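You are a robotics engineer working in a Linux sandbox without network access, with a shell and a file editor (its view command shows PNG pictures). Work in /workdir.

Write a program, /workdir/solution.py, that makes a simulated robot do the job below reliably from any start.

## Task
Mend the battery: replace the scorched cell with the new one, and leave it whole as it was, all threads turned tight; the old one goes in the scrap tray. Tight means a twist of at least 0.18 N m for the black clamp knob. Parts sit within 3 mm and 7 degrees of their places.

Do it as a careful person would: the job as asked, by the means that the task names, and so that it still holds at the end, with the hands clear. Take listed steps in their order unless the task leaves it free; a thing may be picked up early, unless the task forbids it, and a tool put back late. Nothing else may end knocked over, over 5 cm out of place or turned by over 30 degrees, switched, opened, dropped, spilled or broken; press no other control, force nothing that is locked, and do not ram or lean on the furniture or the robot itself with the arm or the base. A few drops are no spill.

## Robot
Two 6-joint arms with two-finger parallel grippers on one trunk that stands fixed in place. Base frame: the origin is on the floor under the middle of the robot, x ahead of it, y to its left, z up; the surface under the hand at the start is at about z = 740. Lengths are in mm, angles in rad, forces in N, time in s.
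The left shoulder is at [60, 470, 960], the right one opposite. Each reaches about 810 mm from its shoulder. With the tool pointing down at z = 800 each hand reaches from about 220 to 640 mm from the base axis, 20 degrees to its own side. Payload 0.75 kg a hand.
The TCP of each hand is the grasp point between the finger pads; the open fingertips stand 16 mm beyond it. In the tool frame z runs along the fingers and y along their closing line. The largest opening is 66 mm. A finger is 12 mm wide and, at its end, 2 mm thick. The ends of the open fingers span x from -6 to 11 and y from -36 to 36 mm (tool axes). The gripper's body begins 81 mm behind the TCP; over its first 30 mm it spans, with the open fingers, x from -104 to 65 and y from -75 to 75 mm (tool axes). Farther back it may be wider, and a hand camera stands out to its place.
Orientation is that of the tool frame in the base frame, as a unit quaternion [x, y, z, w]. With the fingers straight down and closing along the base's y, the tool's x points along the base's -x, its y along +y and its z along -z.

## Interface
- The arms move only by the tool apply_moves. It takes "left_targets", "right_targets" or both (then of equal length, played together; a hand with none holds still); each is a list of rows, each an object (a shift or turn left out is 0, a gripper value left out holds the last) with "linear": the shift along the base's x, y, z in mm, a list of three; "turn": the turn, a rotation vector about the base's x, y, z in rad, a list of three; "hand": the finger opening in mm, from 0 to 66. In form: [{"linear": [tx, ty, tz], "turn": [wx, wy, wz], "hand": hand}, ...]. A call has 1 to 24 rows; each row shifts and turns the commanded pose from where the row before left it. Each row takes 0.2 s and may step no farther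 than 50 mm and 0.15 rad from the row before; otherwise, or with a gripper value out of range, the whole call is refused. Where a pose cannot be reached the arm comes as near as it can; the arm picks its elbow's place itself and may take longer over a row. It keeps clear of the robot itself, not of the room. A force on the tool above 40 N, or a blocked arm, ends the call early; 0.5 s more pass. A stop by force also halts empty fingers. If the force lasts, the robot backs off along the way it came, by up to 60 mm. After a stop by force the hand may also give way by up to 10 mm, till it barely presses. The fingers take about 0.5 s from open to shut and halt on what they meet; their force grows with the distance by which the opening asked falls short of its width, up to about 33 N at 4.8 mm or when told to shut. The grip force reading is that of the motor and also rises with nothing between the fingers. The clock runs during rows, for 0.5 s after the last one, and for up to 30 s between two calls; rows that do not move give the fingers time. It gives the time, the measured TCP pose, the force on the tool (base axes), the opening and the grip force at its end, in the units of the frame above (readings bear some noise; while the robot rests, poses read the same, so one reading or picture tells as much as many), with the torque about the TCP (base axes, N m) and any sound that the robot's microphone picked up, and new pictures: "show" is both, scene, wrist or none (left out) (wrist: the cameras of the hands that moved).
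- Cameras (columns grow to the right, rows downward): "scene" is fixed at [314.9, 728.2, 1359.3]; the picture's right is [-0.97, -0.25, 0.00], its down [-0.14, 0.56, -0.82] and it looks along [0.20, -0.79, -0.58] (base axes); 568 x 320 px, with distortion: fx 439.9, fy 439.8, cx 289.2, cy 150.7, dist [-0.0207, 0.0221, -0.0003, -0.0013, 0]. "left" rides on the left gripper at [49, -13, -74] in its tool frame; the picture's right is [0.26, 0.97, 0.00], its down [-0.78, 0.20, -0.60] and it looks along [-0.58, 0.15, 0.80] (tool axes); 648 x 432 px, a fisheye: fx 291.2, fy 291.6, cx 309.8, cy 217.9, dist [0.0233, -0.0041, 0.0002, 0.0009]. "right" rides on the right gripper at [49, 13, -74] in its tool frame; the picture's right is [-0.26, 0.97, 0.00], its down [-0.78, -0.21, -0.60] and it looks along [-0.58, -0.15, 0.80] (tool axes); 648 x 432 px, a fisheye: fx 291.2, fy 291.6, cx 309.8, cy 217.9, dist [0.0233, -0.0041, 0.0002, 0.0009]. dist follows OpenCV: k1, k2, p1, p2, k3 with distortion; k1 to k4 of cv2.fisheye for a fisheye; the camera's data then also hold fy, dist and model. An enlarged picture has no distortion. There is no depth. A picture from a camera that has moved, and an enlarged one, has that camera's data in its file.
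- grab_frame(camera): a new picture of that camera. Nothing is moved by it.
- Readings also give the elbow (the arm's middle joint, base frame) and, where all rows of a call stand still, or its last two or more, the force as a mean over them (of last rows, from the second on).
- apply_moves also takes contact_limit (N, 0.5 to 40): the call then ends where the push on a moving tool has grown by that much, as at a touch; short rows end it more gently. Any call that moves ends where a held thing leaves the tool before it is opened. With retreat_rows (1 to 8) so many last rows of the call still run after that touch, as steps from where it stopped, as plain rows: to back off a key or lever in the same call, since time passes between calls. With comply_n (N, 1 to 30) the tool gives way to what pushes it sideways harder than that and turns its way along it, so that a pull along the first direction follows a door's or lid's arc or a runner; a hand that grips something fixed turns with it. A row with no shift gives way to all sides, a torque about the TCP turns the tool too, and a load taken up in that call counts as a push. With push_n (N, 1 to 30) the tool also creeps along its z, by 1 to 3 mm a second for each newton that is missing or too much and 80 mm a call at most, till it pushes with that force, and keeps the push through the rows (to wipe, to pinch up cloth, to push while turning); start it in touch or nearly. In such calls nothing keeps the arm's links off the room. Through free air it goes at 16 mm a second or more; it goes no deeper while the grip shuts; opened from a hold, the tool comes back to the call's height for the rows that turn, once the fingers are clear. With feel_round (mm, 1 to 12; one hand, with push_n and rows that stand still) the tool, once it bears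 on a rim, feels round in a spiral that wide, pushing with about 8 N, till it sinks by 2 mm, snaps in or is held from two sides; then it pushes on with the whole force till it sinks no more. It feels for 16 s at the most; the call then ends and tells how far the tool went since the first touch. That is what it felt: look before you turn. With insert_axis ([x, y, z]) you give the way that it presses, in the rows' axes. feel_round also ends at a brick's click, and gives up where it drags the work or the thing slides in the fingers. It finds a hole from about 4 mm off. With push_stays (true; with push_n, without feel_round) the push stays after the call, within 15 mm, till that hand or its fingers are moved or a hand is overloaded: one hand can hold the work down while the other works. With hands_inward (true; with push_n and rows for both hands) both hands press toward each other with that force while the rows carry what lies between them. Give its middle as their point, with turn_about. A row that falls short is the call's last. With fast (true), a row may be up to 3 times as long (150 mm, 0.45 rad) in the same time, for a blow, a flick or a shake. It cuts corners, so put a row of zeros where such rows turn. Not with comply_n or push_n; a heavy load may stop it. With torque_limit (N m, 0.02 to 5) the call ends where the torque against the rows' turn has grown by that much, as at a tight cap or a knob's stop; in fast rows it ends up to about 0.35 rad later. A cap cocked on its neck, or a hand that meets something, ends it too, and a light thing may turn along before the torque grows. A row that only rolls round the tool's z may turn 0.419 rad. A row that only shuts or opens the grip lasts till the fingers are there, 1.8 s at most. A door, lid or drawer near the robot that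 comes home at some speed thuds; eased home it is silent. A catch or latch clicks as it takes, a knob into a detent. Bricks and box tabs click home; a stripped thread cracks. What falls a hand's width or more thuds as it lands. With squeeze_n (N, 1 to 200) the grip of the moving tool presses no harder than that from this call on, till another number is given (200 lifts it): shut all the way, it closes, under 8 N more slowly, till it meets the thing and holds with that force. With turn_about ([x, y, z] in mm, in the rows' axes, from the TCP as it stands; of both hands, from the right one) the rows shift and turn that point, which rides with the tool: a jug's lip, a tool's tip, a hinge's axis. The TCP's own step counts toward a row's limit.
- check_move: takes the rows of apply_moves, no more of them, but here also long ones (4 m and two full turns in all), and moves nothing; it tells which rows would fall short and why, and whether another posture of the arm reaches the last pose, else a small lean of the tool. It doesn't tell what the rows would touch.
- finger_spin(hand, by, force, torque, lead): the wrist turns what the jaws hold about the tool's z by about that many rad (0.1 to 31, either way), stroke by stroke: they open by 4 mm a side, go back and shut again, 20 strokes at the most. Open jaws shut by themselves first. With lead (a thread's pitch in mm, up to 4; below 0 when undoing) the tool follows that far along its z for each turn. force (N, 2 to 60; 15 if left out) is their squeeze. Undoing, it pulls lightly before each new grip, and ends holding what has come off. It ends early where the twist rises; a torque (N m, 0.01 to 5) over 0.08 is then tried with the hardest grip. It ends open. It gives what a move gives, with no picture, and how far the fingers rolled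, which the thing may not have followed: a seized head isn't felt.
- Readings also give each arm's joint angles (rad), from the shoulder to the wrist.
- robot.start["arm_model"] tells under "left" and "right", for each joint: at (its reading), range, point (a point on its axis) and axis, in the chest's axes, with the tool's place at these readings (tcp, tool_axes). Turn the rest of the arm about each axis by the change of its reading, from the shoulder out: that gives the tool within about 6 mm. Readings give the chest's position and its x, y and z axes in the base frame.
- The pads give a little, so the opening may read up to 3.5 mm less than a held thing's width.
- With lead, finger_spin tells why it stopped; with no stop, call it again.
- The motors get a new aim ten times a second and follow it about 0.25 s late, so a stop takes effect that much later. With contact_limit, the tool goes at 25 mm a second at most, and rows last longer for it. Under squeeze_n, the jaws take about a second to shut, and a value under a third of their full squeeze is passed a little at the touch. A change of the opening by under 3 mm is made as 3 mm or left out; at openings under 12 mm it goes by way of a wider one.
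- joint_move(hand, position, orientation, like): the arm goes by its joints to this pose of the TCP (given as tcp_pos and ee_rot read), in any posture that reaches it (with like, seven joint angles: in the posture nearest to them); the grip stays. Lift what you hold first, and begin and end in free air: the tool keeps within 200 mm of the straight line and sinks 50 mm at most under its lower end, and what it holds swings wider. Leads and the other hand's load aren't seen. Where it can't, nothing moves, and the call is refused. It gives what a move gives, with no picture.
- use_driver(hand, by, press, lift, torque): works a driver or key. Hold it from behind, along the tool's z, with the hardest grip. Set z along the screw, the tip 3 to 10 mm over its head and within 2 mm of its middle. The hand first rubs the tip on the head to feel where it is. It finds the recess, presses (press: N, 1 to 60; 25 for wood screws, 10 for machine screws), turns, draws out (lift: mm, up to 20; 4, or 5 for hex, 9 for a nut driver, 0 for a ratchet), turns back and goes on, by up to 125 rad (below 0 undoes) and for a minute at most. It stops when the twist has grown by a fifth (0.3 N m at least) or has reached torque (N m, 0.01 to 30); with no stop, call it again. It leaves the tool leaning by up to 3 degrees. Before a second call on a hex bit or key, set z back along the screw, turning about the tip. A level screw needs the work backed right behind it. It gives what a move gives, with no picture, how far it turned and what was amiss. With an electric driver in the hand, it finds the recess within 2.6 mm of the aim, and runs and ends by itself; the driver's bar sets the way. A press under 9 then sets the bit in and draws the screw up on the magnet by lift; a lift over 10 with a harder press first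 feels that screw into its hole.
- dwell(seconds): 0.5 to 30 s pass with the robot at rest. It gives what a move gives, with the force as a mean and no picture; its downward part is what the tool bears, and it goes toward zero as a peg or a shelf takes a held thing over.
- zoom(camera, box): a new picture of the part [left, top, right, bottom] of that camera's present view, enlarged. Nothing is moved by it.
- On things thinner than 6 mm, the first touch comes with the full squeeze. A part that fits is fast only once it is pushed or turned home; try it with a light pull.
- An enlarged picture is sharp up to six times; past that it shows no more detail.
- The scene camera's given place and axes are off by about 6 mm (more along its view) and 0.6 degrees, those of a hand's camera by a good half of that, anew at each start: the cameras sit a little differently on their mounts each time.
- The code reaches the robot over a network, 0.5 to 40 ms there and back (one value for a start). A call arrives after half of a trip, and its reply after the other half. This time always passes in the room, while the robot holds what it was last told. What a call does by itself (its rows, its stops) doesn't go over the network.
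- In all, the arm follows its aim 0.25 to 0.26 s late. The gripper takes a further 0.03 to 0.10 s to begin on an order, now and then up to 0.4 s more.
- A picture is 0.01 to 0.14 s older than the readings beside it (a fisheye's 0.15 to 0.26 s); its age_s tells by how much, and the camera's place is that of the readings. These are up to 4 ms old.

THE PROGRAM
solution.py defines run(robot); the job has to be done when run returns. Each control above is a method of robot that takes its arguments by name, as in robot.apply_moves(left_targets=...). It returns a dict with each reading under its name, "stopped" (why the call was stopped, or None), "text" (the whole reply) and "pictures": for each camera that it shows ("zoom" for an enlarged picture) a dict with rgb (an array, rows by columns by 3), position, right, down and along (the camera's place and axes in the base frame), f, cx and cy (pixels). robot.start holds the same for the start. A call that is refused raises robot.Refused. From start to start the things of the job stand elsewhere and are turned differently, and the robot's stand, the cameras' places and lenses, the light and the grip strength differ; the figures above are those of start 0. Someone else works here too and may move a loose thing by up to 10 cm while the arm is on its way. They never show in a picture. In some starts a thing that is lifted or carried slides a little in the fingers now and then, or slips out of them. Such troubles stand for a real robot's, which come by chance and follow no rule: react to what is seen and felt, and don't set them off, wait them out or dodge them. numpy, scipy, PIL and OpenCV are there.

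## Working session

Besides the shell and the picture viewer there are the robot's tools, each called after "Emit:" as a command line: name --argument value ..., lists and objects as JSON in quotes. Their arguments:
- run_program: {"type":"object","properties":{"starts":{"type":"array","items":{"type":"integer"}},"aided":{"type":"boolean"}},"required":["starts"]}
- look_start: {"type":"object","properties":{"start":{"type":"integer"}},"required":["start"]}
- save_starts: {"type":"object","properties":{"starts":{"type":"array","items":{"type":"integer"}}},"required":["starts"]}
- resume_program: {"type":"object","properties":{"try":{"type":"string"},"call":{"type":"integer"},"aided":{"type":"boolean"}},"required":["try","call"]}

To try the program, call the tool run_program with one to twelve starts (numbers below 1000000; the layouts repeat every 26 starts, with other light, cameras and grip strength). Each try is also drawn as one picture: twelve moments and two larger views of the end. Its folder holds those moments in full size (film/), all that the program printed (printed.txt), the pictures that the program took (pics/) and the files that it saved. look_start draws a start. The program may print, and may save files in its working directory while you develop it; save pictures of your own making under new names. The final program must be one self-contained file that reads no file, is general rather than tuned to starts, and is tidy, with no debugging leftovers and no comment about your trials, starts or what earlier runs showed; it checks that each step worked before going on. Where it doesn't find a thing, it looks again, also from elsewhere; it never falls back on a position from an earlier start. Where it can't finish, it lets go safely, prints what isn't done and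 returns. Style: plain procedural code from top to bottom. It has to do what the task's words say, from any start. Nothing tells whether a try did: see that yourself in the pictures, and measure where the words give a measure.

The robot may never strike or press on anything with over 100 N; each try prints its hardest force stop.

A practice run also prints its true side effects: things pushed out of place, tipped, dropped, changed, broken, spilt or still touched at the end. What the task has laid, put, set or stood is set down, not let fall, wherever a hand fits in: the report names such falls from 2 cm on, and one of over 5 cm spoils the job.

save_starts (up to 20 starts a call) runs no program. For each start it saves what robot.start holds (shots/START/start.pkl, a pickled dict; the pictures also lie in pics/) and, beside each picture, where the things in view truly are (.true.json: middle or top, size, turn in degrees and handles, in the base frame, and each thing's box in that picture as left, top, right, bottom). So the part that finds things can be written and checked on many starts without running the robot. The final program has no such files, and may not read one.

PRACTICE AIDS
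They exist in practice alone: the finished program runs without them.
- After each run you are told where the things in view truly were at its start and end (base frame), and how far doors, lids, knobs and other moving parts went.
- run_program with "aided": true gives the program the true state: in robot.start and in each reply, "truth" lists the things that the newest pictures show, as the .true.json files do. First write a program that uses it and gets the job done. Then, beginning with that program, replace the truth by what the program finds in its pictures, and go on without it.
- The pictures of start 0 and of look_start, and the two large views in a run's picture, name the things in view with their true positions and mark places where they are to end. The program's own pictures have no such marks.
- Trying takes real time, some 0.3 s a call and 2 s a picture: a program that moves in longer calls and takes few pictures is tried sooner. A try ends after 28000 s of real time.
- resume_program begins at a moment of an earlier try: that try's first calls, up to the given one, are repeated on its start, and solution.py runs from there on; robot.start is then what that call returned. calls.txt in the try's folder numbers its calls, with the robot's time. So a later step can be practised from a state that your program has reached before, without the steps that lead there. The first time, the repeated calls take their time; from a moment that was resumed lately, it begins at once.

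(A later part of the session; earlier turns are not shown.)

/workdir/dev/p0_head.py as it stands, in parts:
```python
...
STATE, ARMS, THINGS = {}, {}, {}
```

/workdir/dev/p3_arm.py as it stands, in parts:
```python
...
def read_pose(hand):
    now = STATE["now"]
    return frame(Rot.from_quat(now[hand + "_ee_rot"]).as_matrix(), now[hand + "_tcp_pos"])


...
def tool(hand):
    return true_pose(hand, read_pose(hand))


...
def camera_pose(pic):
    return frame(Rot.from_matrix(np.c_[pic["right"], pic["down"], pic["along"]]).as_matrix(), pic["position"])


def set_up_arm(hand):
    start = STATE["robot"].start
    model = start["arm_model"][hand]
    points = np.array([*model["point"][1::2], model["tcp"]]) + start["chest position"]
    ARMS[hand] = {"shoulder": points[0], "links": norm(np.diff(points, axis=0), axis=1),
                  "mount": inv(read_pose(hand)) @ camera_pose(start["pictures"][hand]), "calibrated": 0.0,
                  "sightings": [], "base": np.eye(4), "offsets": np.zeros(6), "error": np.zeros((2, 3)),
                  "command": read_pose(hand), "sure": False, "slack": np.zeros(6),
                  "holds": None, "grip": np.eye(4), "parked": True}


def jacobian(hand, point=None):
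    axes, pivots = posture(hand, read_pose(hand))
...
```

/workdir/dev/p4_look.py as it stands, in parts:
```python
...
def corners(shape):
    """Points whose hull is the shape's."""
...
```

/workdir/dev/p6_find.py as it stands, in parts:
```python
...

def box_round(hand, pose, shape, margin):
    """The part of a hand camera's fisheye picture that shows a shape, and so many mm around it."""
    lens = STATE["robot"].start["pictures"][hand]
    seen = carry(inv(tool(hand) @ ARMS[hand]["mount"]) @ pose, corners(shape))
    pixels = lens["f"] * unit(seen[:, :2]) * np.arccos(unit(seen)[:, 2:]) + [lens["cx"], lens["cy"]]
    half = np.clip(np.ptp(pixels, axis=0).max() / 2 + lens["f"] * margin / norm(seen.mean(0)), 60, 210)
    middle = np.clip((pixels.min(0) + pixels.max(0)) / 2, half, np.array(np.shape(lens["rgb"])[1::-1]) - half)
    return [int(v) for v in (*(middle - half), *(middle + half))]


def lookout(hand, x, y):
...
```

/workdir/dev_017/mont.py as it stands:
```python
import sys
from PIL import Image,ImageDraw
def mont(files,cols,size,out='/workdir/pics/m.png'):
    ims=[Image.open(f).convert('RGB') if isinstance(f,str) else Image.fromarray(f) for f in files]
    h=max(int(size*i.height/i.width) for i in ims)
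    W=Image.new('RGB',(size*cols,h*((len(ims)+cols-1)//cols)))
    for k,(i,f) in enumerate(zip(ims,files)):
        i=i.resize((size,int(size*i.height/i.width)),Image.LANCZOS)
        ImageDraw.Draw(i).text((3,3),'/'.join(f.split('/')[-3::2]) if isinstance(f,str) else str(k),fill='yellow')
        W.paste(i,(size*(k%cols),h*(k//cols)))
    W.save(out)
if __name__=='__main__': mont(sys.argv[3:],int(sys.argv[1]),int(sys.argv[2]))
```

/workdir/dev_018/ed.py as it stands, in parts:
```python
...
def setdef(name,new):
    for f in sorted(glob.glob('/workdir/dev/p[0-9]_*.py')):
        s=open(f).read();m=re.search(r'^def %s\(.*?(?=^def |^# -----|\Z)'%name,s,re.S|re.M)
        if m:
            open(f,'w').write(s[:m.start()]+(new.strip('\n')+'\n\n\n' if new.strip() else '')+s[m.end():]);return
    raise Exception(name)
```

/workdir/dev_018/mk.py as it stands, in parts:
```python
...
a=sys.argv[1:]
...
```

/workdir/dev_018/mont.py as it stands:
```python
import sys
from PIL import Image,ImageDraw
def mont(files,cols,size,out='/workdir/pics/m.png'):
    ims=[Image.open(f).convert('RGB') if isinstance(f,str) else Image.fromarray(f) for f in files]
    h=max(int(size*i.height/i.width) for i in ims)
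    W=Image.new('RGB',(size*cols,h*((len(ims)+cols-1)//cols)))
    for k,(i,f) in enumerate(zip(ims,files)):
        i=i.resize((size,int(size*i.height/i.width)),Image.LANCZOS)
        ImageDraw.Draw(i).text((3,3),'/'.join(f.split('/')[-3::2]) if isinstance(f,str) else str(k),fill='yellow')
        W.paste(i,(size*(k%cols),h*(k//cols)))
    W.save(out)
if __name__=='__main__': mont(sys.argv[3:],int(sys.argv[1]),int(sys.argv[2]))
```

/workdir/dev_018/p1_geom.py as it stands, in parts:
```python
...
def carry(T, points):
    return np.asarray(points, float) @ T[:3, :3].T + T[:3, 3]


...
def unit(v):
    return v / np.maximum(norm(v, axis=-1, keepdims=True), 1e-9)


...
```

```bash
cd /workdir && cat dev/p7_take.py dev/p8_job.py; cat dev/x6.py; cat dev/mk.py dev/dbg.py
```

```text
# ---------------------------------------------------------------- taking and putting

def height_over(hand, goal):
    return tip(hand)[2, 3] - goal[2, 3]


def rise(hand, height, aside=(0, 0, 0)):
    """Draws the tip straight up."""
    goal = within_reach(hand, nudged(tip(hand), height * UP + aside))
    for count in range(5):
        steer(hand, goal, count == 0, 0.4, 5)
        if height_over(hand, goal) > -max(3, height / 5):
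            return
    raise RuntimeError(f"the {hand} hand doesn't come free")


def lower(hand, goal, mouth=0.0, deepest=-12.0):
    """Lowers the tip toward a goal until it bears on something, and gives its height over the goal.

    It feels its way round the goal and round the mouth of a guide; inside the guide it lets itself be led.
    """
    stalls = 0
    while stalls < 3 and height_over(hand, goal) > deepest:
        height = height_over(hand, goal)
        step = np.clip(height - (mouth if height > mouth - 3 else 0) - 3, 2.5, 6)
        aim = above(tip(hand), -step) if mouth and height < mouth - 3 else above(goal, height - step)
        steer(hand, aim, loose=0.3, pace=2)
        stalls = stalls + 1 if height - height_over(hand, goal) < 0.45 * step else 0
        if force(hand)[2] > (4.5 if stalls else 10):
            break
    return height_over(hand, goal)


def close_on(hand, name):
    set_fingers(hand, 0)
    if not -4 < opening(hand) - THINGS[name]["width"] < 1.5:
        raise RuntimeError(f"the fingers don't hold the {name}")


def take(hand, name, pose):
    """Shuts the fingers on a thing at a pose; from now on it rides with the tool."""
    close_on(hand, name)
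    grip = inv(tool(hand)) @ pose
    grip[1, 3] = 0
    ARMS[hand].update(holds=name, grip=grip)
    THINGS[name].update(pose=None, seat=None)


def let_go(hand):
    """Takes back the push on what the held thing rests on, so that the hand stays put, and opens."""
    arm = ARMS[hand]
    thing, pose = THINGS[arm["holds"]], tip(hand)
    play_rows(hand, split(np.r_[np.clip(force(hand)[2] / 2 - 1, 0, 6) * UP, 0, 0, 0], 3))
    arm.update(holds=None, grip=np.eye(4))
    thing["pose"] = standing(pose[:3, 3], heading(pose[:3, 0]))
    set_fingers(hand, thing["width"] + 3)
    set_fingers(hand, thing["open"])


def pick_up(hand, name, yaw, tilt):
    """Takes a thing that stands on the table, with an eye on it all the way. Tells whether it was there."""
    thing = THINGS[name]
    travel(hand, above(standing(thing["pose"][:3, 3], yaw) @ grasp(name, tilt), 60), thing["open"])
    for height, reach, doubt in ((36, 25, 10), (12, 6, 3), (0, 5, 2)):
        if not sight(look(hand), name, reach, doubt):
            rise(hand, 30)
            return False
        pose = standing(thing["pose"][:3, 3], yaw + wrap(heading(thing["pose"][:3, 0]) - yaw, 90) * (name == "lid"))
        go_exactly(hand, above(pose @ grasp(name, tilt), height), 0.8 + height / 20, 1 + height / 6)
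    take(hand, name, pose)
    rise(hand, 15)
    look(hand)
    return True


def set_down(hand, goal):
    """Stands the held thing on what is right below it, and sees that it stays."""
    name = ARMS[hand]["holds"]
    go_exactly(hand, above(goal, 9), 3, 3)
    if lower(hand, goal, deepest=-16) > 11:
        raise RuntimeError(f"the {name} finds no footing")
    let_go(hand)
    rise(hand, 36)
    if not sight(look(hand), name, 6, 3):
        raise RuntimeError(f"the {name} doesn't stand where it was put")


def put_aside(hand, taker, tilt=0):
    """Stands the held thing on a place that is seen to be bare, and that the taker can reach."""
    name = ARMS[hand]["holds"]
    for _ in range(5):
        goal = free_spot(hand, taker, tilt)
        travel(hand, above(goal, 80))
        pic = overview(hand)
        table, shown = sample(pic, paints(pic)["table"], MAP)
        taken = shown & ~table & (norm(MAP - goal[:3, 3], axis=2) < THINGS[name]["width"] / 2 + 20)
        if taken.sum() < 4:
            go_exactly(hand, above(goal, 28), 8, 6, 2)
            look(hand)
            return set_down(hand, goal)
        STATE["bare"] &= ~taken
        STATE["clutter"][taken] = CELL[0][5]
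    raise RuntimeError(f"there is no bare place for the {name}")


def fetch(name, suits, hand):
    """Gets a loose thing into one of the hands and tilts that suit what comes next. Gives that hand.

    Where none of them can take it as it stands, it is first brought to a better place.
    """
    for count in range(7):
        holder = next((h for h in HANDS if ARMS[h]["holds"] == name), None)
        if holder:
            if any(h == holder and abs(tilt - held_tilt(holder)) < 7 for h, tilt in suits):
                return holder
            put_aside(holder, *suits[0])
        if THINGS[name]["pose"] is None:
            find(hand, name)
        position, heights = THINGS[name]["pose"][:3, 3], skyline(8, [name])
        options = [(*best_yaw(h, name, position, tilt, heights), h, tilt) for h, tilt in suits]
        if min(options)[0] > 1 + 0.15 * count:
            options = [(*best_yaw(h, name, position, tilt, heights), h, tilt) for h in HANDS for tilt in range(0, 56, 5)]
            options = [(badness + tilt / 60 + 0.3 * (h != hand), yaw, h, tilt) for badness, yaw, h, tilt in options]
        _, yaw, hand, tilt = min(options)
        learn_arm(hand)
        if not pick_up(hand, name, yaw, tilt):
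            find(hand, name)
    raise RuntimeError(f"the {name} can't be got hold of")


def insert(hand, goal, mouth):
    """Lowers the held thing into its place on the battery. It meets its guide at the height mouth over the goal."""
    sight_battery(hand)
    go_exactly(hand, above(goal, mouth + 12), 1.5, 3, 0.8)
    for attempt in range(9):
        aim = nudged(goal, min(attempt // 2, 1) * (0.6 + 0.12 * attempt) * ahead(140 * attempt))
        sight_battery(hand)
        go_exactly(hand, above(aim, mouth + 4), 0.5, 1.5)
        if lower(hand, aim, mouth, -4) < 3:
            return
        sight_battery(hand)
        if height_over(hand, goal) < 2.5:
            return
        rise(hand, mouth + 12 - height_over(hand, goal))
    raise RuntimeError(f"the {ARMS[hand]['holds']} doesn't go into its place")


def is_seated(hand, name, x, y, z):
    """Whether a thing is seen to sit at this place on the battery. Notes where it is."""
    seat(name, x, y, z)
    pic = sight_battery(hand)
    off = (inv(at(x, y, z)) @ THINGS[name]["pose"])[:3, 3] if sight(pic, name, 5, 2) else np.full(3, 99)
    if norm(off) < 3:
        seat(name, x, y, z)
    else:
        THINGS[name]["seat"] = None
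    return norm(off) < 3


# ---------------------------------------------------------------- the steps of the job

def knob_height(hand):
    """Sees the knob on the rod, and gives how far it is above its seat."""
    pic = sight_battery(hand)
    if not sight(pic, "knob", 5, 3):
        raise RuntimeError("the knob isn't on the rod")
    x, y, z = (inv(at(0, 0, 0)) @ THINGS["knob"]["pose"])[:3, 3]
    eye = (inv(at(0, 0, z + 12)) @ pic["pose"])[:3, 3]
    height = np.clip(z - 0.7 * eye[2] * np.dot([x, y], eye[:2]) / np.dot(eye[:2], eye[:2]) - KNOB_SEAT, 0, THREAD + 5)
    seat("knob", 0, 0, KNOB_SEAT + height)
    return height


def knob_grasp(hand, wound):
    return standing(THINGS["knob"]["pose"][:3, 3], outward(hand, at(0, 0, 0)) + np.degrees(wound)) @ grasp("knob", 0)


def reach_knob(hand, wound):
    """Brings the open fingers round the knob, with the wrist wound up by so many rad."""
    if not is_at(hand, knob_grasp(hand, wound), 6, 9, 12):
        travel(hand, above(knob_grasp(hand, wound), 42), THINGS["knob"]["open"])
        sight_battery(hand)
        go_exactly(hand, above(knob_grasp(hand, wound), 20), 2, 3)
        knob_height(hand)
    if not is_at(hand, within_reach(hand, knob_grasp(hand, wound)), 1.8, 2.3, 1.5):
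        go_exactly(hand, knob_grasp(hand, wound), 0.9, 1.5)


def stroke(hand, angle, pace=0.41, **options):
    """Grips the knob, turns it, lets go and winds back. Gives whether it was stopped, and the twist read at the end.

    A stop lets the arm sag, so it is propped up again before the fingers open.
    """
    reach_knob(hand, -np.sign(angle) * STROKE / 2)
    close_on(hand, "knob")
    command, before = ARMS[hand]["command"], joints(hand)[6]
    stopped = roll(hand, angle, pace, **options)
    twist = abs(STATE["now"][hand + "_moment"][2])
    if stopped:
        angle = np.sign(angle) * max(abs(joints(hand)[6] - before), 0.01)
        ARMS[hand]["command"] = command @ turn("z", -np.degrees(angle))
        command_anew(hand)
    set_fingers(hand, THINGS["knob"]["open"])
    if height_over(hand, knob_grasp(hand, 0)) < -3.5:
        rise(hand, 4)
    roll(hand, -angle)
    return bool(stopped), twist


def remove_knob(hand):
    if THINGS["knob"]["seat"]:
        strokes, spare = 0, 2
        while spare:
            if strokes == 18:
                raise RuntimeError("the knob doesn't come loose")
            stroke(hand, STROKE)
            strokes, spare = strokes + 1, spare - (knob_height(hand) > THREAD - 0.7 or strokes > 11)
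        reach_knob(hand, -STROKE / 2)
        close_on(hand, "knob")
        roll(hand, STROKE / 2)
        take(hand, "knob", standing(THINGS["knob"]["pose"][:3, 3], heading(tool(hand)[:3, 1]) - 90))
        rise(hand, 7)
        sight_battery(hand)
        rise(hand, 15)
    if ARMS[hand]["holds"]:
        put_aside(hand, hand)


def lid_pose(hand):
    """The lid's place, turned to the side of the battery that suits the arm best."""
    return at(0, 0, LID_SEAT, 90 * round((outward(hand, at(0, 0, 0)) - heading(at(0, 0, 0)[:3, 0])) / 91))


def remove_lid(hand):
    if THINGS["lid"]["seat"]:
        goal = lid_pose(hand) @ grasp("lid", 0)
        travel(hand, above(goal, 45), THINGS["lid"]["open"])
        sight_battery(hand)
        go_exactly(hand, above(goal, 22), 2, 3)
        sight_battery(hand)
        go_exactly(hand, above(goal, 14), 1.2, 2)
        go_exactly(hand, goal, 0.8, 1)
        take(hand, "lid", lid_pose(hand))
        rise(hand, 9)
        sight_battery(hand)
        rise(hand, 28)
    if ARMS[hand]["holds"]:
        put_aside(hand, hand)


def corner_way():
    """The direction from the rod to the scorched cell's socket."""
    return unit(at(*STATE["socket"], 0)[:3, 3] - at(0, 0, 0)[:3, 3])


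def socket_pose(hand):
    """That socket, turned so that the fingers pass between the other cells."""
    yaw = heading(-corner_way())
    return standing(at(*STATE["socket"], CELL_SEAT)[:3, 3], yaw + 180 * (abs(wrap(yaw - outward(hand, at(0, 0, 0)))) > 125))


def tray_spot(hand):
    """The place in the tray that is nearest to an arm and well clear of the walls."""
    tray = THINGS["tray"]["pose"]
    room = np.array(TRAY[0][3]) - 27
    return carry(tray, (*np.clip(carry(inv(tray), ARMS[hand]["shoulder"])[:2], -room, room), TRAY_FLOOR))


def tray_grasps():
    """The hands and tilts with which a cell can be stood in the tray, the easiest first."""
    heights = skyline(8, ["tray", "old cell"])
    options = sorted((best_yaw(hand, "old cell", tray_spot(hand) + 20 * UP, tilt, heights)[0] + tilt / 80, hand, tilt)
                     for hand in HANDS for tilt in range(0, 56, 5))
    return [(hand, tilt) for badness, hand, tilt in options if badness <= max(0.9, options[0][0])]


def remove_cell(hand):
    if "socket" not in STATE:
        find_scorched(hand)
    if THINGS["tray"]["pose"] is None:
        find(hand, "tray")
    if THINGS["old cell"]["seat"]:
        pose = socket_pose(hand)
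        tilts = [tilt for h, tilt in tray_grasps()
                 if h == hand and tilt <= 25 and awkward(hand, above(pose, 50) @ grasp("old cell", tilt)) < 0.6]
        goal = pose @ grasp("old cell", tilts[0] if tilts else 0)
        travel(hand, above(goal, 60), THINGS["old cell"]["open"])
        sight_battery(hand)
        go_exactly(hand, above(goal, 38), 2, 3)
        sight_battery(hand)
        go_exactly(hand, above(goal, 28), 1, 3)
        go_exactly(hand, above(goal, 12), 1, 3)
        go_exactly(hand, goal, 0.7, 1.5)
        take(hand, "old cell", pose)
        rise(hand, 10)
        sight_battery(hand)
        rise(hand, 18)
        rise(hand, 20, 20 * corner_way())


def is_scrapped():
    cell = THINGS["old cell"]["pose"]
    return cell is not None and (np.abs(carry(inv(THINGS["tray"]["pose"]) @ cell, (0, 0, 32))[:2]) < TRAY[0][3]).all()


def scrap_cell(hand):
    remove_cell(hand)
    for _ in range(6):
        if is_scrapped():
            return
        holder = fetch("old cell", tray_grasps(), hand)
        for height in (70, 42):
            position = tray_spot(holder)
            yaw = best_yaw(holder, "old cell", position, held_tilt(holder), skyline(8, ["tray"]))[1]
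            travel(holder, standing(position + height * UP, yaw))
            look(holder)
            if not spot(holder, overview(holder), "tray"):
                find(holder, "tray")
                break
            if norm(tray_spot(holder) - position) > height / 3:
                break
        else:
            go_exactly(holder, standing(tray_spot(holder) + 34 * UP, yaw), 5, 5, 2)
            set_down(holder, standing(tray_spot(holder), yaw))
    raise RuntimeError("the scorched cell isn't in the tray")


def fit_cell(hand):
    if not THINGS["new cell"]["seat"]:
        fetch("new cell", [(hand, 0)], hand)
        travel(hand, nudged(socket_pose(hand), 50 * UP + 20 * corner_way()))
        insert(hand, socket_pose(hand), CASE_TOP - CELL_SEAT)
        let_go(hand)
        rise(hand, 40, 8 * corner_way())
        if not is_seated(hand, "new cell", *STATE["socket"], CELL_SEAT):
            raise RuntimeError("the new cell doesn't sit in its socket")


def fit_lid(hand):
    if not THINGS["lid"]["seat"]:
        fetch("lid", [(hand, 0)], hand)
        travel(hand, above(lid_pose(hand), 55))
        insert(hand, lid_pose(hand), ROD_TOP - LID_SEAT)
        let_go(hand)
        rise(hand, 35)
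        if not is_seated(hand, "lid", 0, 0, LID_SEAT):
            raise RuntimeError("the lid doesn't sit on the cells")


def fit_knob(hand):
    if not THINGS["knob"]["seat"]:
        fetch("knob", [(hand, 0)], hand)
        pose = standing(at(0, 0, KNOB_SEAT + THREAD)[:3, 3], outward(hand, at(0, 0, 0)))
        travel(hand, above(pose, 35))
        insert(hand, pose, ROD_TOP - KNOB_SEAT - THREAD)
        roll(hand, -STROKE / 2, 0.2)
        let_go(hand)
        seat("knob", 0, 0, KNOB_SEAT + THREAD)
        roll(hand, STROKE)
        knob_height(hand)


def tighten_knob(hand):
    """Runs the knob down until it is felt to bear, then turns on in short strokes and measures the twist.

    The twist of the free strokes is the wrist's own friction, which doesn't count.
    """
    fit_knob(hand)
    free = [0.1]
    for _ in range(20):
        stopped, twist = stroke(hand, -STROKE, 0.3, torque_limit=0.08)
        if knob_height(hand) < THREAD / 2 and stopped:
            break
        if not stopped:
            free.append(twist)
    else:
        raise RuntimeError("the knob doesn't run down its thread")
    twists = []
    for _ in range(8):
        stopped, twist = stroke(hand, -0.4, 0.025, torque_limit=2 * TIGHT)
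        knob_height(hand)
        twists.append(2 * TIGHT if stopped else twist - np.median(free))
        print("twists", np.round(twists, 2), np.median(free))
        if sum(twist > 1.15 * TIGHT for twist in twists) >= 4:
            return
    if max(twists) < TIGHT:
        raise RuntimeError("the knob doesn't get tight")


def withdraw(hand):
    """Backs an empty hand away from what it is near."""
    if opening(hand) < 63:
        set_fingers(hand, min(opening(hand) + 8, 66))
    if tool(hand)[2, 3] < TABLE + 150:
        rise(hand, 40)


def recover(hand):
    for h in HANDS:
        arm = ARMS[h]
        if arm["holds"] and opening(h) < THINGS[arm["holds"]]["width"] - 6:
            THINGS[arm["holds"]]["pose"] = standing((*tip(h)[:2, 3], TABLE), 0)
            arm.update(holds=None, grip=np.eye(4))
        if not arm["holds"]:
            withdraw(h)


def run(robot):
    STATE.clear()
    STATE.update(robot=robot, now=robot.start, clutter=np.zeros(MAP.shape[:2]),
                 bare=(np.abs(MAP[..., :2] - (400, 100)) < (200, 300)).all(2))
    for hand in HANDS:
        set_up_arm(hand)
    for name, (shape, height, width, gap) in PARTS.items():
        THINGS[name] = {"shape": shape, "grasp": height, "width": width, "open": gap, "pose": None, "seat": None}
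    for name, place in zip(CELLS + ["lid", "knob"], [(x, y, CELL_SEAT) for x, y in SOCKETS] + [(0, 0, LID_SEAT), (0, 0, KNOB_SEAT)]):
        THINGS[name]["seat"] = place
    find_battery()
    hand = min(HANDS, key=lambda h: norm(at(0, 0, 0)[:3, 3] - ARMS[h]["shoulder"]))
    for step in (survey, remove_knob, remove_lid, scrap_cell, fit_cell, fit_lid, tighten_knob):
        for attempt in range(3):
            try:
                step(hand)
                break
            except RuntimeError as trouble:
                print("!! Trouble:", trouble)
                recover(hand)
        else:
            return
    withdraw(hand)
    park(hand)
    print("!! done")
def run(robot):
    restore(robot)
    for a in ARMS.values(): a.setdefault('base',np.eye(4))
    h='left'
    for name,tl in (('lid',125),('knob',125),('new cell',75)):
        p=THINGS[name]['pose'][:3,3].copy()
        fetch(name,[(h,0)],h)
        sweep(h,[above(tip(h),140)])
        sweep(h,[shift(440,-30,TABLE+190)@pointing(-115,95)@ARMS[h]['grip']])
        print('!! show',name,DBG['n']+1,joints(h),state(h))
        snap('right',box_round('right',tip(h),THINGS[name]['shape'],10))
        sweep(h,[shift(*p[:2],TABLE+190)@pointing(outward(h,frame(p=p))-90,60)@ARMS[h]['grip']])
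        sweep(h,[shift(*p[:2],TABLE+70)@pointing(outward(h,frame(p=p))-90,55)@ARMS[h]['grip']])
        print('!! low',joints(h),state(h))
        set_fingers(h,66);ARMS[h].update(holds=None,grip=np.eye(4));THINGS[name]['pose']=frame(p=p)
        sweep(h,[above(tip(h),110)])
        for aside in (0,60):
            travel(h,viewpoint(h,p,aside,60,170));snap(h,WIDE);snap(h,box_round(h,frame(p=p),THINGS[name]['shape'],60));print('!! view',DBG['n'])
"""mk.py x5 [run:start call] : builds solution.py"""
import sys,glob,pickle,base64,zlib
src=''.join(open(f).read() for f in sorted(glob.glob('/workdir/dev/p[0-9]_*.py')))
a=sys.argv[1:]
if a[:1]!=['final']:
    if a and ':' not in a[0]: src+='\n\n'+open(f'/workdir/dev/{a.pop(0)}.py').read()
    if a:
        D=pickle.load(open(f'/workdir/runs/{a[0].replace(":","_start")}/dbg.pkl','rb'))
        if int(a[1]) not in D['marks']: sys.exit(str(list(D['marks'])))
        src+='''
import base64,zlib,pickle
def restore(robot):
    s,a,t,tr=pickle.loads(zlib.decompress(base64.b64decode(%r)))
    STATE.update(s,robot=robot,now=robot.start);ARMS.update(a);THINGS.update(t);DBG['truth'].update(tr)
'''%base64.b64encode(zlib.compress(D['marks'][int(a[1])]))
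    src+=open('/workdir/dev/dbg.py').read()
open('/workdir/solution.py','w').write(src.rstrip('\n')+'\n');compile(src,'s','exec');print(src.count('\n'),'lines')

# ---- dev
import pickle,time,functools
T0=time.time()
from PIL import Image
np.set_printoptions(precision=2,suppress=True,linewidth=200)
DBG={'n':0,'fits':[],'truth':{},'snaps':{},'steers':[],'marks':{}}
def _truth(r):
    tr=r.get('truth') or []
    for t in tr:
        if 'centre' in t:
            o=DBG['truth'].get(t['name'])
            DBG['truth'][t['name']]=t
_act=act
def act(control,**a):
    DBG['n']+=1;r=_act(control,**a);_truth(r)
    if control=='zoom': r['pictures']['zoom']['n']=DBG['n']
    ex=[l for l in r['text'].split('\n') if not l.startswith(('left_','right_','chest','t:','left joints','right joints','stops so far','stopped'))]
    if control not in('zoom',) and (ex or r['stopped']): print('   #',DBG['n'],control,r['stopped'],ex)
    return r
_snap=snap
def snap(hand,box=CLOSE):
    p=_snap(hand,box)
    DBG['snaps'][p['n']]=dict(png=cv2.imencode('.png',p['rgb'])[1],box=box,f=p['f'],cx=p['cx'],cy=p['cy'],pose=p['pose'],hand=hand,now={k:v for k,v in STATE['now'].items() if k not in('pictures','text','truth','arm_model')},arm=pickle.loads(pickle.dumps(ARMS[hand])),things=pickle.loads(pickle.dumps(THINGS)),battery=STATE.get('battery'),truth=dict(DBG['truth']))
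    return p
_fit=fit
def fit(pic,shape,guess,reach,doubt):
    T,s=_fit(pic,shape,guess,reach,doubt)
    off=inv(guess)@T;k=len(DBG['fits'])
    nm={str(CELL):'cell',str(LID):'lid',str(KNOB):'knob',str(TRAY):'tray'}.get(str(shape),'fingers' if shape[0][0]=='line' else 'battery')
    print('     fit',pic['n'],k,nm,round(s,2),off[:3,3],np.degrees(rotvec(off)))
    DBG['fits'].append(dict(n=pic['n'],name=nm,blind=np.packbits(pic['blind']),shape=shape,guess=guess,reach=reach,doubt=doubt,T=T,s=s,pose=pic['pose']))
    return T,s
def state(h):
    T=tip(h);n=STATE['now'];U=inv(STATE.get('battery',np.eye(4)))@T
    return f"{U[:3,3].round(1)} ax {np.degrees(U[:2,2]).round(1)} yaw {heading(U[:3,1])-90:.1f} F {n[h+'_wrist_force']} Mz {n[h+'_moment'][2]} w {n[h+'_width']} lead {np.round(lead(h)*1000).astype(int)}"
def _log(name,level,enter=False):
    f=globals().get(name)
    if f is None: return
    def g(*a,**k):
        h=a[0] if a and isinstance(a[0],str) and a[0] in HANDS else None;n0=DBG['n']
        arg=[round(x,2) if isinstance(x,float) else x for x in a if isinstance(x,(str,int,float))]
        if enter: print(' '*level+'>>',name,arg,'call',DBG['n'],'t',STATE['now']['t'],'real',round(time.time()-T0))
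        if enter: DBG['marks'][DBG['n']]=pickle.dumps(({k:v for k,v in STATE.items() if k not in('robot','now','views')},ARMS,THINGS,DBG['truth']))
        r=f(*a,**k)
        if not enter: print(' '*level+name,arg[1:] if h else arg,f"{n0}+{DBG['n']-n0}",'->',round(r,2) if isinstance(r,float) else r if isinstance(r,(bool,str,np.bool_,tuple)) else '',state(h) if h else '')
        if name=='spot' and r: print('     at',THINGS[a[2]]['pose'][:3,3],round(heading(THINGS[a[2]]['pose'][:3,0])))
        if name=='take_bearings': print('     battery',STATE['battery'][:3,3],round(heading(STATE['battery'][:3,0]),1),'offsets',np.degrees(ARMS[h]['offsets']))
        if name in('sight_battery','take_bearings'): print('     error',ARMS[h]['error'][0],np.degrees(ARMS[h]['error'][1]),'grip',ARMS[h]['grip'][:3,3],np.degrees(ARMS[h]['grip'][:2,2]))
        return r
    globals()[name]=g
for _n in 'find_battery find_scorched put_aside set_down fetch survey remove_knob remove_lid remove_cell scrap_cell fetch_cell fit_cell fit_lid fit_knob tighten_knob pick_up put_down insert find recover stand_up'.split(): _log(_n,0,True)
for _n in 'stroke spot is_seated go_exactly lower rise travel roll close_on knob_height sight_battery take_bearings let_go press'.split(): _log(_n,2)
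_st=steer
def steer(hand,goal,*a,**k):
    P=turn('z',outward(hand,tip(hand)))[:3,:3];w=between(tip(hand),goal);b=lead(hand);band=ARMS[hand]['slack'].copy();c=ARMS[hand]['command'];r0=read_pose(hand)
    _st(hand,goal,*a,**k);e=between(tip(hand),goal);f=lambda v:np.round(v*1000).astype(int)
    DBG['steers'].append(dict(n=DBG['n'],hand=hand,c0=c,c1=ARMS[hand]['command'],r0=r0,r1=read_pose(hand),J=jacobian(hand),q=joints(hand),band=band,want=w,left=e,a=a,k=k,F=STATE['now'][hand+'_wrist_force'],holds=ARMS[hand]['holds']))
    print('       st',DBG['n'],'T' if a and a[0] else '-',(w[0]@P).round(1),(np.degrees(w[1])@P).round(1),'>',(e[0]@P).round(1),'lead',f(lead(hand)),'slack',f(ARMS[hand]['slack'][:3]),'Fz',STATE['now'][hand+'_wrist_force'][2])
_run=run
def run(robot):
    _truth(robot.start)
    try: _run(robot)
    except Exception:
        import traceback;print('!!',traceback.format_exc())
    DBG['state']={k:v for k,v in STATE.items() if k not in('robot','now')}
    pickle.dump(DBG,open('dbg.pkl','wb'));print('\n'*3000)
```

Emit:
resume_program --try "runs/019_start48" --call 186 --aided true

```text
start 48: the program ran to its end; ended at 312 s after 19 calls; force stops 0; side effects: pk lid is still touched; picture: runs/020_start48/film.png
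truly, at the start (base frame, mm): green cell middle [484.0, 69.0, 782.0], turned -90.0 degrees; green cell middle [484.0, 41.0, 782.0], turned -90.0 degrees; green cell middle [456.0, 69.0, 782.0], turned -90.0 degrees; new cell middle [403.0, 191.0, 772.0], turned -157.0 degrees; blue contact lid middle [470.0, 55.0, 817.0], turned -90.0 degrees; black clamp knob middle [470.0, 55.0, 832.0], turned -90.0 degrees; scorched cell middle [456.0, 41.0, 782.0], turned -90.0 degrees; scrap top [442.0, -115.0, 744.0], turned -85.0 degrees; battery case middle [470.0, 55.0, 790.0], turned -90.0 degrees; cell stand middle [490.0, 195.0, 750.0], turned -90.0 degrees; scrap tray middle [442.0, -115.0, 754.0], turned -85.0 degrees; blue blade fuse middle [468.0, 376.0, 758.0], turned -90.0 degrees; leaflet middle [680.0, 102.0, 873.0], turned -99.0 degrees; green terminal plug middle [520.0, 376.0, 757.0], turned -90.0 degrees; orange terminal plug middle [576.0, 376.0, 757.0], turned -90.0 degrees; brass contact ring middle [520.0, -270.0, 744.0], turned -90.0 degrees
truly, at the end (base frame, mm): green cell middle [484.0, 69.0, 782.0], turned -90.0 degrees; green cell middle [484.0, 41.0, 782.0], turned -90.0 degrees; green cell middle [456.0, 69.0, 782.0], turned -90.0 degrees; new cell middle [403.0, 191.0, 772.0], turned -157.0 degrees; blue contact lid middle [444.0, -33.0, 928.0], turned 156.0 degrees; black clamp knob middle [324.0, 20.0, 748.0], turned 180.0 degrees; scorched cell middle [423.0, -88.0, 776.0], turned 169.0 degrees; scrap top [442.0, -115.0, 744.0], turned -85.0 degrees; battery case middle [470.0, 55.0, 790.0], turned -90.0 degrees; scrap tray middle [442.0, -115.0, 754.0], turned -85.0 degrees; leaflet middle [680.0, 102.0, 873.0], turned -99.0 degrees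; cell stand middle [490.0, 195.0, 750.0], turned -90.0 degrees; brass contact ring middle [520.0, -270.0, 744.0], turned -90.0 degrees; blue spacer middle [595.0, -270.0, 744.0], turned -90.0 degrees; ball bearing middle [485.0, -335.0, 745.0], turned -90.0 degrees; ball bearing middle [485.0, -405.0, 745.0], turned -90.0 degrees
```

```bash
cd /workdir && grep -v '^$' runs/020_start48/printed.txt | grep -v '  st ' | tail -40; cat runs/020_start48/calls.txt | tail -5; cat dev/sm dev/lg dev/ld.py dev/show.py dev/ed.py dev/t3.py
```

```text
>> fetch ['lid', 'left'] call 0 t 282.6 real 325
>> pick_up ['left', 'lid', np.float64(-84.86), 0] call 0 t 282.6 real 326
  travel [66] 0+1 ->  [-146.1   63.1   86.3] ax [ 0.6 -0.6] yaw -83.4 F [0.0, -2.2, 1.8] Mz 0.06 w 66.0 lead [ 6 -6  0 -3 -5 14]
     fit 2 0 lid 0.98 [-0.51 -1.69  0.41] [0.34 0.66 0.35]
  go_exactly [2.6, 7.0] 2+1 ->  [-147.6   66.3   49.8] ax [-0.4  0.4] yaw -83.5 F [0.8, -1.6, 1.7] Mz 0.02 w 66.0 lead [ 6 -7  1 -2 -2  8]
     fit 4 1 lid 0.93 [0.39 0.26 0.13] [ 0.22 -0.1  -0.09]
  go_exactly [1.4, 3.0] 4+4 ->  [-145.8   64.3   33.9] ax [ 0.5 -0.4] yaw -83.4 F [3.8, -3.3, -1.3] Mz -0.05 w 66.0 lead [ -7 -25   6   1  -8  -6]
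     fit 9 2 lid 0.89 [ 0.13  0.04 -0.23] [ 0.13 -0.31  0.12]
  go_exactly [0.8, 1.0] 9+5 ->  [-146.3   65.4   19.7] ax [ 0.  -0.7] yaw -83.6 F [3.2, -3.0, 0.0] Mz -0.13 w 66.0 lead [ -8 -18  -5   2   7 -14]
  close_on ['lid'] 14+1 ->  [-146.9   65.8   19.6] ax [-0.2 -0.5] yaw -83.5 F [1.1, -0.2, -0.1] Mz -0.04 w 55.4 lead [ -8 -20  -2   4   0 -12]
  rise [15] 15+1 ->  [-149.    64.4   15.6] ax [ 0.  -0.2] yaw -83.4 F [2.9, -2.3, -4.9] Mz -0.02 w 55.4 lead [ -2 -33  -5  -2   0   1]
     fit 17 3 lid 0.91 [-0.38  0.09 -0.11] [0.08 0.48 0.15]
!! show lid 20 [ 0.6   1.11  0.    0.92  1.67  1.46 -2.06] [-26.9 -95.  190.7] ax [22.5 52.6] yaw -113.2 F [-9.1, 6.1, 1.9] Mz 0.04 w 55.4 lead [ -3  -7 -26 -12   8  -9]
!! Traceback (most recent call last):
  File "solution.py", line 1589, in run
    try: _run(robot)
         ~~~~^^^^^^^
  File "solution.py", line 1514, in run
    snap('right',box_round('right',tip(h),THINGS[name]['shape'],10))
                 ~~~~~~~~~^^^^^^^^^^^^^^^^^^^^^^^^^^^^^^^^^^^^^^^^^
  File "solution.py", line 882, in box_round
    lens = STATE["robot"].start["pictures"][hand]
           ~~~~~~~~~~~~~~~~~~~~~~~~~~~~~~~~^^^^^^
KeyError: 'right'
201 303.7 s apply_moves
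202 305.2 s apply_moves
203 305.6 s zoom
204 307.9 s apply_moves
205 311.9 s apply_moves
#!/bin/bash
for f in /workdir/runs/$1_start*/printed.txt; do echo "== $f"; grep -E "${2:-^!!|Error|^shares|^  File}" $f | cut -c1-200; grep '^twists' $f | tail -1; done
#!/bin/bash
# lg run:start 'from pattern' nlines [grep -v pattern]
f=/workdir/runs/${1/:/_start}/printed.txt
grep -v '^$' $f | sed -n "/$2/,\$p" | grep -Ev "${4:-^       st|^     fit|^     error|^  sight_battery}" | head -${3:-60} | sed 's/  */ /g;s/\[ /[/g' | cut -c1-${W:-170}
import pickle,glob,sys
import numpy as np
np.set_printoptions(precision=2,suppress=True,linewidth=200)
exec(''.join(open(f).read() for f in sorted(glob.glob('/workdir/dev/p[0-9]_*.py'))))
def load(run):
    return pickle.load(open(f'/workdir/runs/{run.replace(":","_start")}/dbg.pkl','rb'))
def mark(D,n):
    s,a,t,tr=pickle.loads(D['marks'][n]);STATE.update(s);ARMS.update(a);THINGS.update(t)
"""show.py run k1 k2 ... : overlays of fits"""
import sys,pickle,glob
sys.path.insert(0,'/workdir/dev')
exec(''.join(open(f).read() for f in sorted(glob.glob('/workdir/dev/p[0-6]_*.py'))))
from mont import mont
np.set_printoptions(precision=2,suppress=True,linewidth=200)
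def loadrun(r): return pickle.load(open(glob.glob(f'/workdir/runs/{r.replace(":","_start")}/dbg.pkl')[0],'rb'))
def picture(D,n,blind=None):
    p=dict(D['snaps'][n]);p['rgb']=cv2.imdecode(p['png'],1);p['n']=n
    p['tone']=cv2.GaussianBlur((255*((p['rgb']+8.)/263)**0.6).astype(np.float32),(0,0),0.8)
    sh=p['rgb'].shape[:2]
    p['blind']=np.zeros(sh,bool) if blind is None else np.unpackbits(blind)[:sh[0]*sh[1]].reshape(sh)>0
    return p
def overlay(pic,shape,guess,T,text=''):
    im=(255*(pic['rgb']/255.)**0.6).astype(np.uint8);im[pic['blind'],0]=np.minimum(im[pic['blind'],0],220)+25
    for TT,col in((guess,(255,0,255)),(T,(255,255,0))):
        if TT is None: continue
        for u in edge_points(pic,shape,TT,max(1.5,7*TT[2,3]/pic['f'])*(2 if TT is guess else 1))[1]: cv2.circle(im,tuple(np.round(u*16).astype(int)),10,col,-1,cv2.LINE_AA,4)
    cv2.putText(im,text,(30,20),0,.6,(255,0,0),2);return im
if __name__=='__main__':
    ims=[];size=560
    for a in sys.argv[1:]:
        if ':' in a: D=loadrun(a);continue
        if a[0]=='s': size=int(a[1:]);continue
        if a[0]=='n': ims.append(overlay(picture(D,int(a[1:])),None,None,None,a));continue
        f=D['fits'][int(a)];ims.append(overlay(picture(D,f['n'],f['blind']),f['shape'],f['guess'],f['T'],f"{a} call {f['n']} {f['name']} {f['s']:.2f}"))
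    mont(ims,min(len(ims),1700//size),size)
import re,glob
def _f(f): return glob.glob('/workdir/dev/%s*.py'%f)[0]
def sub(f,a,b,cnt=1):
    f=_f(f);s=open(f).read();assert a in s,(f,a);open(f,'w').write(s.replace(a,b,cnt))
def setdef(name,new):
    for f in sorted(glob.glob('/workdir/dev/p[0-9]_*.py')):
        s=open(f).read();m=re.search(r'^def %s\(.*?(?=^def |^# -----|\Z)'%name,s,re.S|re.M)
        if m:
            open(f,'w').write(s[:m.start()]+(new.strip('\n')+'\n\n\n' if new.strip() else '')+s[m.end():]);return
    raise Exception(name)
from fish import *
def replay(D,n):
    s=D['snaps'][n];h=s['hand'];p=picture(D,n);ARMS[h]=pickle.loads(pickle.dumps(s['arm']));THINGS.clear();THINGS.update(pickle.loads(pickle.dumps(s['things'])))
    STATE.update(D['state']);STATE.update(now=s['now'],battery=s['battery'])
    class R:
        def zoom(self,**k): return dict(pictures=dict(zoom=p))
    STATE['robot']=R();time.sleep=lambda t:0
    return h,s
if __name__=='__main__':
  for st in (0,5,9,14,23,25):
    D=loadrun(f'017:{st}');o=[]
    for f in D['fits']:
        if f['name']=='tray' and D['snaps'].get(f['n']-1,{}).get('box')==WIDE:
            h,s=replay(D,f['n']-1);p=overview(h);tr=s['truth']['scrap tray']
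            for P in likely_poses(p,'tray',[turn('z',y) for y in range(0,180,15)],MAP.reshape(-1,3)):
                P,q=match_patch(p,'tray',P);o.append(f"{(P[:2,3]-tr['centre'][:2]).round()} {wrap(heading(P[:3,0])-tr['yaw'],180):.0f} q{q:.2f} v{1-p['blind'][shade(p,carry(P,corners(TRAY)))].mean():.1f};")
    print(st,*o[:9])
    import re
    n=int(re.search(r"find_scorched \S+ call (\d+)",open(f'../runs/017_start{st}/printed.txt').read())[1])+2
    h,s=replay(D,n);pic=sight_battery(h)
    for r,z,img in ((8,63.8,paints(pic)['new cell']),(5.5,64.2,pic['rgb'].mean(2))):
        print('     ',r,mean_at(pic,img,carry(at(0,0,CELL_SEAT),np.array([[r*ahead(a)+(x,y,z) for a in range(0,360,5)] for x,y in SOCKETS]))))
```

```bash
cd /workdir/dev && python3 - <<'E'
from ed import *
setdef('box_round','''
def box_round(hand, pose, shape, margin):
    """The part of a hand camera's fisheye picture that shows a shape, and so many mm around it."""
    focus, centre, size = ARMS[hand]["lens"]
    seen = carry(inv(tool(hand) @ ARMS[hand]["mount"]) @ pose, corners(shape))
    pixels = focus * unit(seen[:, :2]) * np.arccos(unit(seen)[:, 2:]) + centre
    half = np.clip(np.ptp(pixels, axis=0).max() / 2 + focus * margin / norm(seen.mean(0)), 60, 210)
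    middle = np.clip((pixels.min(0) + pixels.max(0)) / 2, half, size - half)
    return [int(v) for v in (*(middle - half), *(middle + half))]
''')
setdef('set_up_arm','''
def set_up_arm(hand):
    start = STATE["robot"].start
    model, pic = start["arm_model"][hand], start["pictures"][hand]
    points = np.array([*model["point"][1::2], model["tcp"]]) + start["chest position"]
    ARMS[hand] = {"shoulder": points[0], "links": norm(np.diff(points, axis=0), axis=1),
                  "lens": (pic["f"], [pic["cx"], pic["cy"]], np.array(np.shape(pic["rgb"])[1::-1])),
                  "mount": inv(read_pose(hand)) @ camera_pose(pic), "calibrated": 0.0,
                  "sightings": [], "base": np.eye(4), "offsets": np.zeros(6), "error": np.zeros((2, 3)),
                  "command": read_pose(hand), "sure": False, "slack": np.zeros(6),
                  "holds": None, "grip": np.eye(4), "parked": True}
''')
s=open('x6.py').read()
s=s.replace("a.setdefault('base',np.eye(4))","a.setdefault('base',np.eye(4));a['lens']=(291.2,[309.8,217.9],np.array([648,432]))")
open('x6.py','w').write(s)
E
cd .. && python3 dev/mk.py x6 019:48 186
```

```text
1594 lines
```

Emit:
resume_program --try "runs/019_start48" --call 186 --aided true

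```text
start 48: the program ran to its end; ended at 399 s after 73 calls; force stops 0; side effects: none; picture: runs/021_start48/film.png
truly, at the start (base frame, mm): green cell middle [484.0, 69.0, 782.0], turned -90.0 degrees; green cell middle [484.0, 41.0, 782.0], turned -90.0 degrees; green cell middle [456.0, 69.0, 782.0], turned -90.0 degrees; new cell middle [403.0, 191.0, 772.0], turned -157.0 degrees; blue contact lid middle [470.0, 55.0, 817.0], turned -90.0 degrees; black clamp knob middle [470.0, 55.0, 832.0], turned -90.0 degrees; scorched cell middle [456.0, 41.0, 782.0], turned -90.0 degrees; scrap top [442.0, -115.0, 744.0], turned -85.0 degrees; battery case middle [470.0, 55.0, 790.0], turned -90.0 degrees; cell stand middle [490.0, 195.0, 750.0], turned -90.0 degrees; scrap tray middle [442.0, -115.0, 754.0], turned -85.0 degrees; blue blade fuse middle [468.0, 376.0, 758.0], turned -90.0 degrees; leaflet middle [680.0, 102.0, 873.0], turned -99.0 degrees; green terminal plug middle [520.0, 376.0, 757.0], turned -90.0 degrees; orange terminal plug middle [576.0, 376.0, 757.0], turned -90.0 degrees; brass contact ring middle [520.0, -270.0, 744.0], turned -90.0 degrees
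truly, at the end (base frame, mm): green cell middle [484.0, 69.0, 782.0], turned -90.0 degrees; green cell middle [484.0, 41.0, 782.0], turned -90.0 degrees; green cell middle [456.0, 69.0, 782.0], turned -90.0 degrees; new cell middle [408.0, 197.0, 749.0], turned 141.0 degrees; blue contact lid middle [282.0, 76.0, 747.0], turned 112.0 degrees; black clamp knob middle [257.0, -19.0, 748.0], turned 151.0 degrees; scorched cell middle [423.0, -88.0, 776.0], turned 169.0 degrees; scrap top [442.0, -115.0, 744.0], turned -85.0 degrees; cell stand middle [490.0, 195.0, 750.0], turned -90.0 degrees; battery case middle [470.0, 55.0, 790.0], turned -90.0 degrees; blue blade fuse middle [468.0, 376.0, 758.0], turned -90.0 degrees; green terminal plug middle [520.0, 376.0, 757.0], turned -90.0 degrees; orange terminal plug middle [576.0, 376.0, 757.0], turned -90.0 degrees; ball bearing middle [485.0, -335.0, 745.0], turned -90.0 degrees; leaflet middle [680.0, 102.0, 873.0], turned -99.0 degrees; green terminal plug middle [520.0, 428.0, 757.0], turned 90.0 degrees
```

```bash
cd /workdir && grep '^!!' runs/021_start48/printed.txt | cut -c1-200
```

```text
!! show lid 16 [ 0.6   1.11  0.    0.92  1.67  1.46 -2.07] [-25.9 -94.8 189.5] ax [22.7 52.5] yaw -113.4 F [-9.5, 6.4, 3.2] Mz 0.05 w 55.4 lead [ -4 -13 -16 -11   7  -7]
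!! low [ 0.58  0.76  0.    1.57  0.85  1.38 -2.43] [-156.6   56.1   64.3] ax [36.4 28.8] yaw -142.2 F [0.1, -0.5, 1.5] Mz 0.05 w 55.4 lead [-4 -4 -9 -1  4  1]
!! view 23
!! view 26
!! show knob 40 [ 0.61  1.11  0.    0.92  1.67  1.46 -2.07] [-31.9 -99.3 190.8] ax [23.3 52.1] yaw -114.1 F [-9.1, 6.4, 2.9] Mz 0.05 w 26.0 lead [  4  -9 -21 -11   3  -7]
!! low [ 0.75  1.    0.    1.08  0.86  1.51 -2.2 ] [-157.7  -44.5   63.6] ax [40.  24.5] yaw -149.2 F [1.6, -1.0, 1.4] Mz 0.04 w 26.0 lead [-4 -7 -1 -4  4  6]
!! view 47
!! view 50
!! show new cell 63 [ 0.59  1.11  0.    0.92  1.68  1.46 -2.07] [ -39.5 -125.6  192.4] ax [23.  52.3] yaw -113.7 F [-9.8, 7.5, 2.2] Mz 0.05 w 16.7 lead [ -6 -12 -21 -10   5  -7]
!! low [ 0.34  0.78  0.    1.54  0.85  1.39 -2.42] [-92.5 102.5  43.5] ax [29.2 36.4] yaw -129.4 F [0.0, 1.0, 1.6] Mz 0.02 w 16.7 lead [ -6 -12   1  -2  -4  -1]
!! view 70
!! view 73
```

```bash
cd /workdir && python3 dev/show.py 021:48 n16 n40 n63 n23 n47 n70 n26 n50 n73 s520
```

```text
(no output)
```

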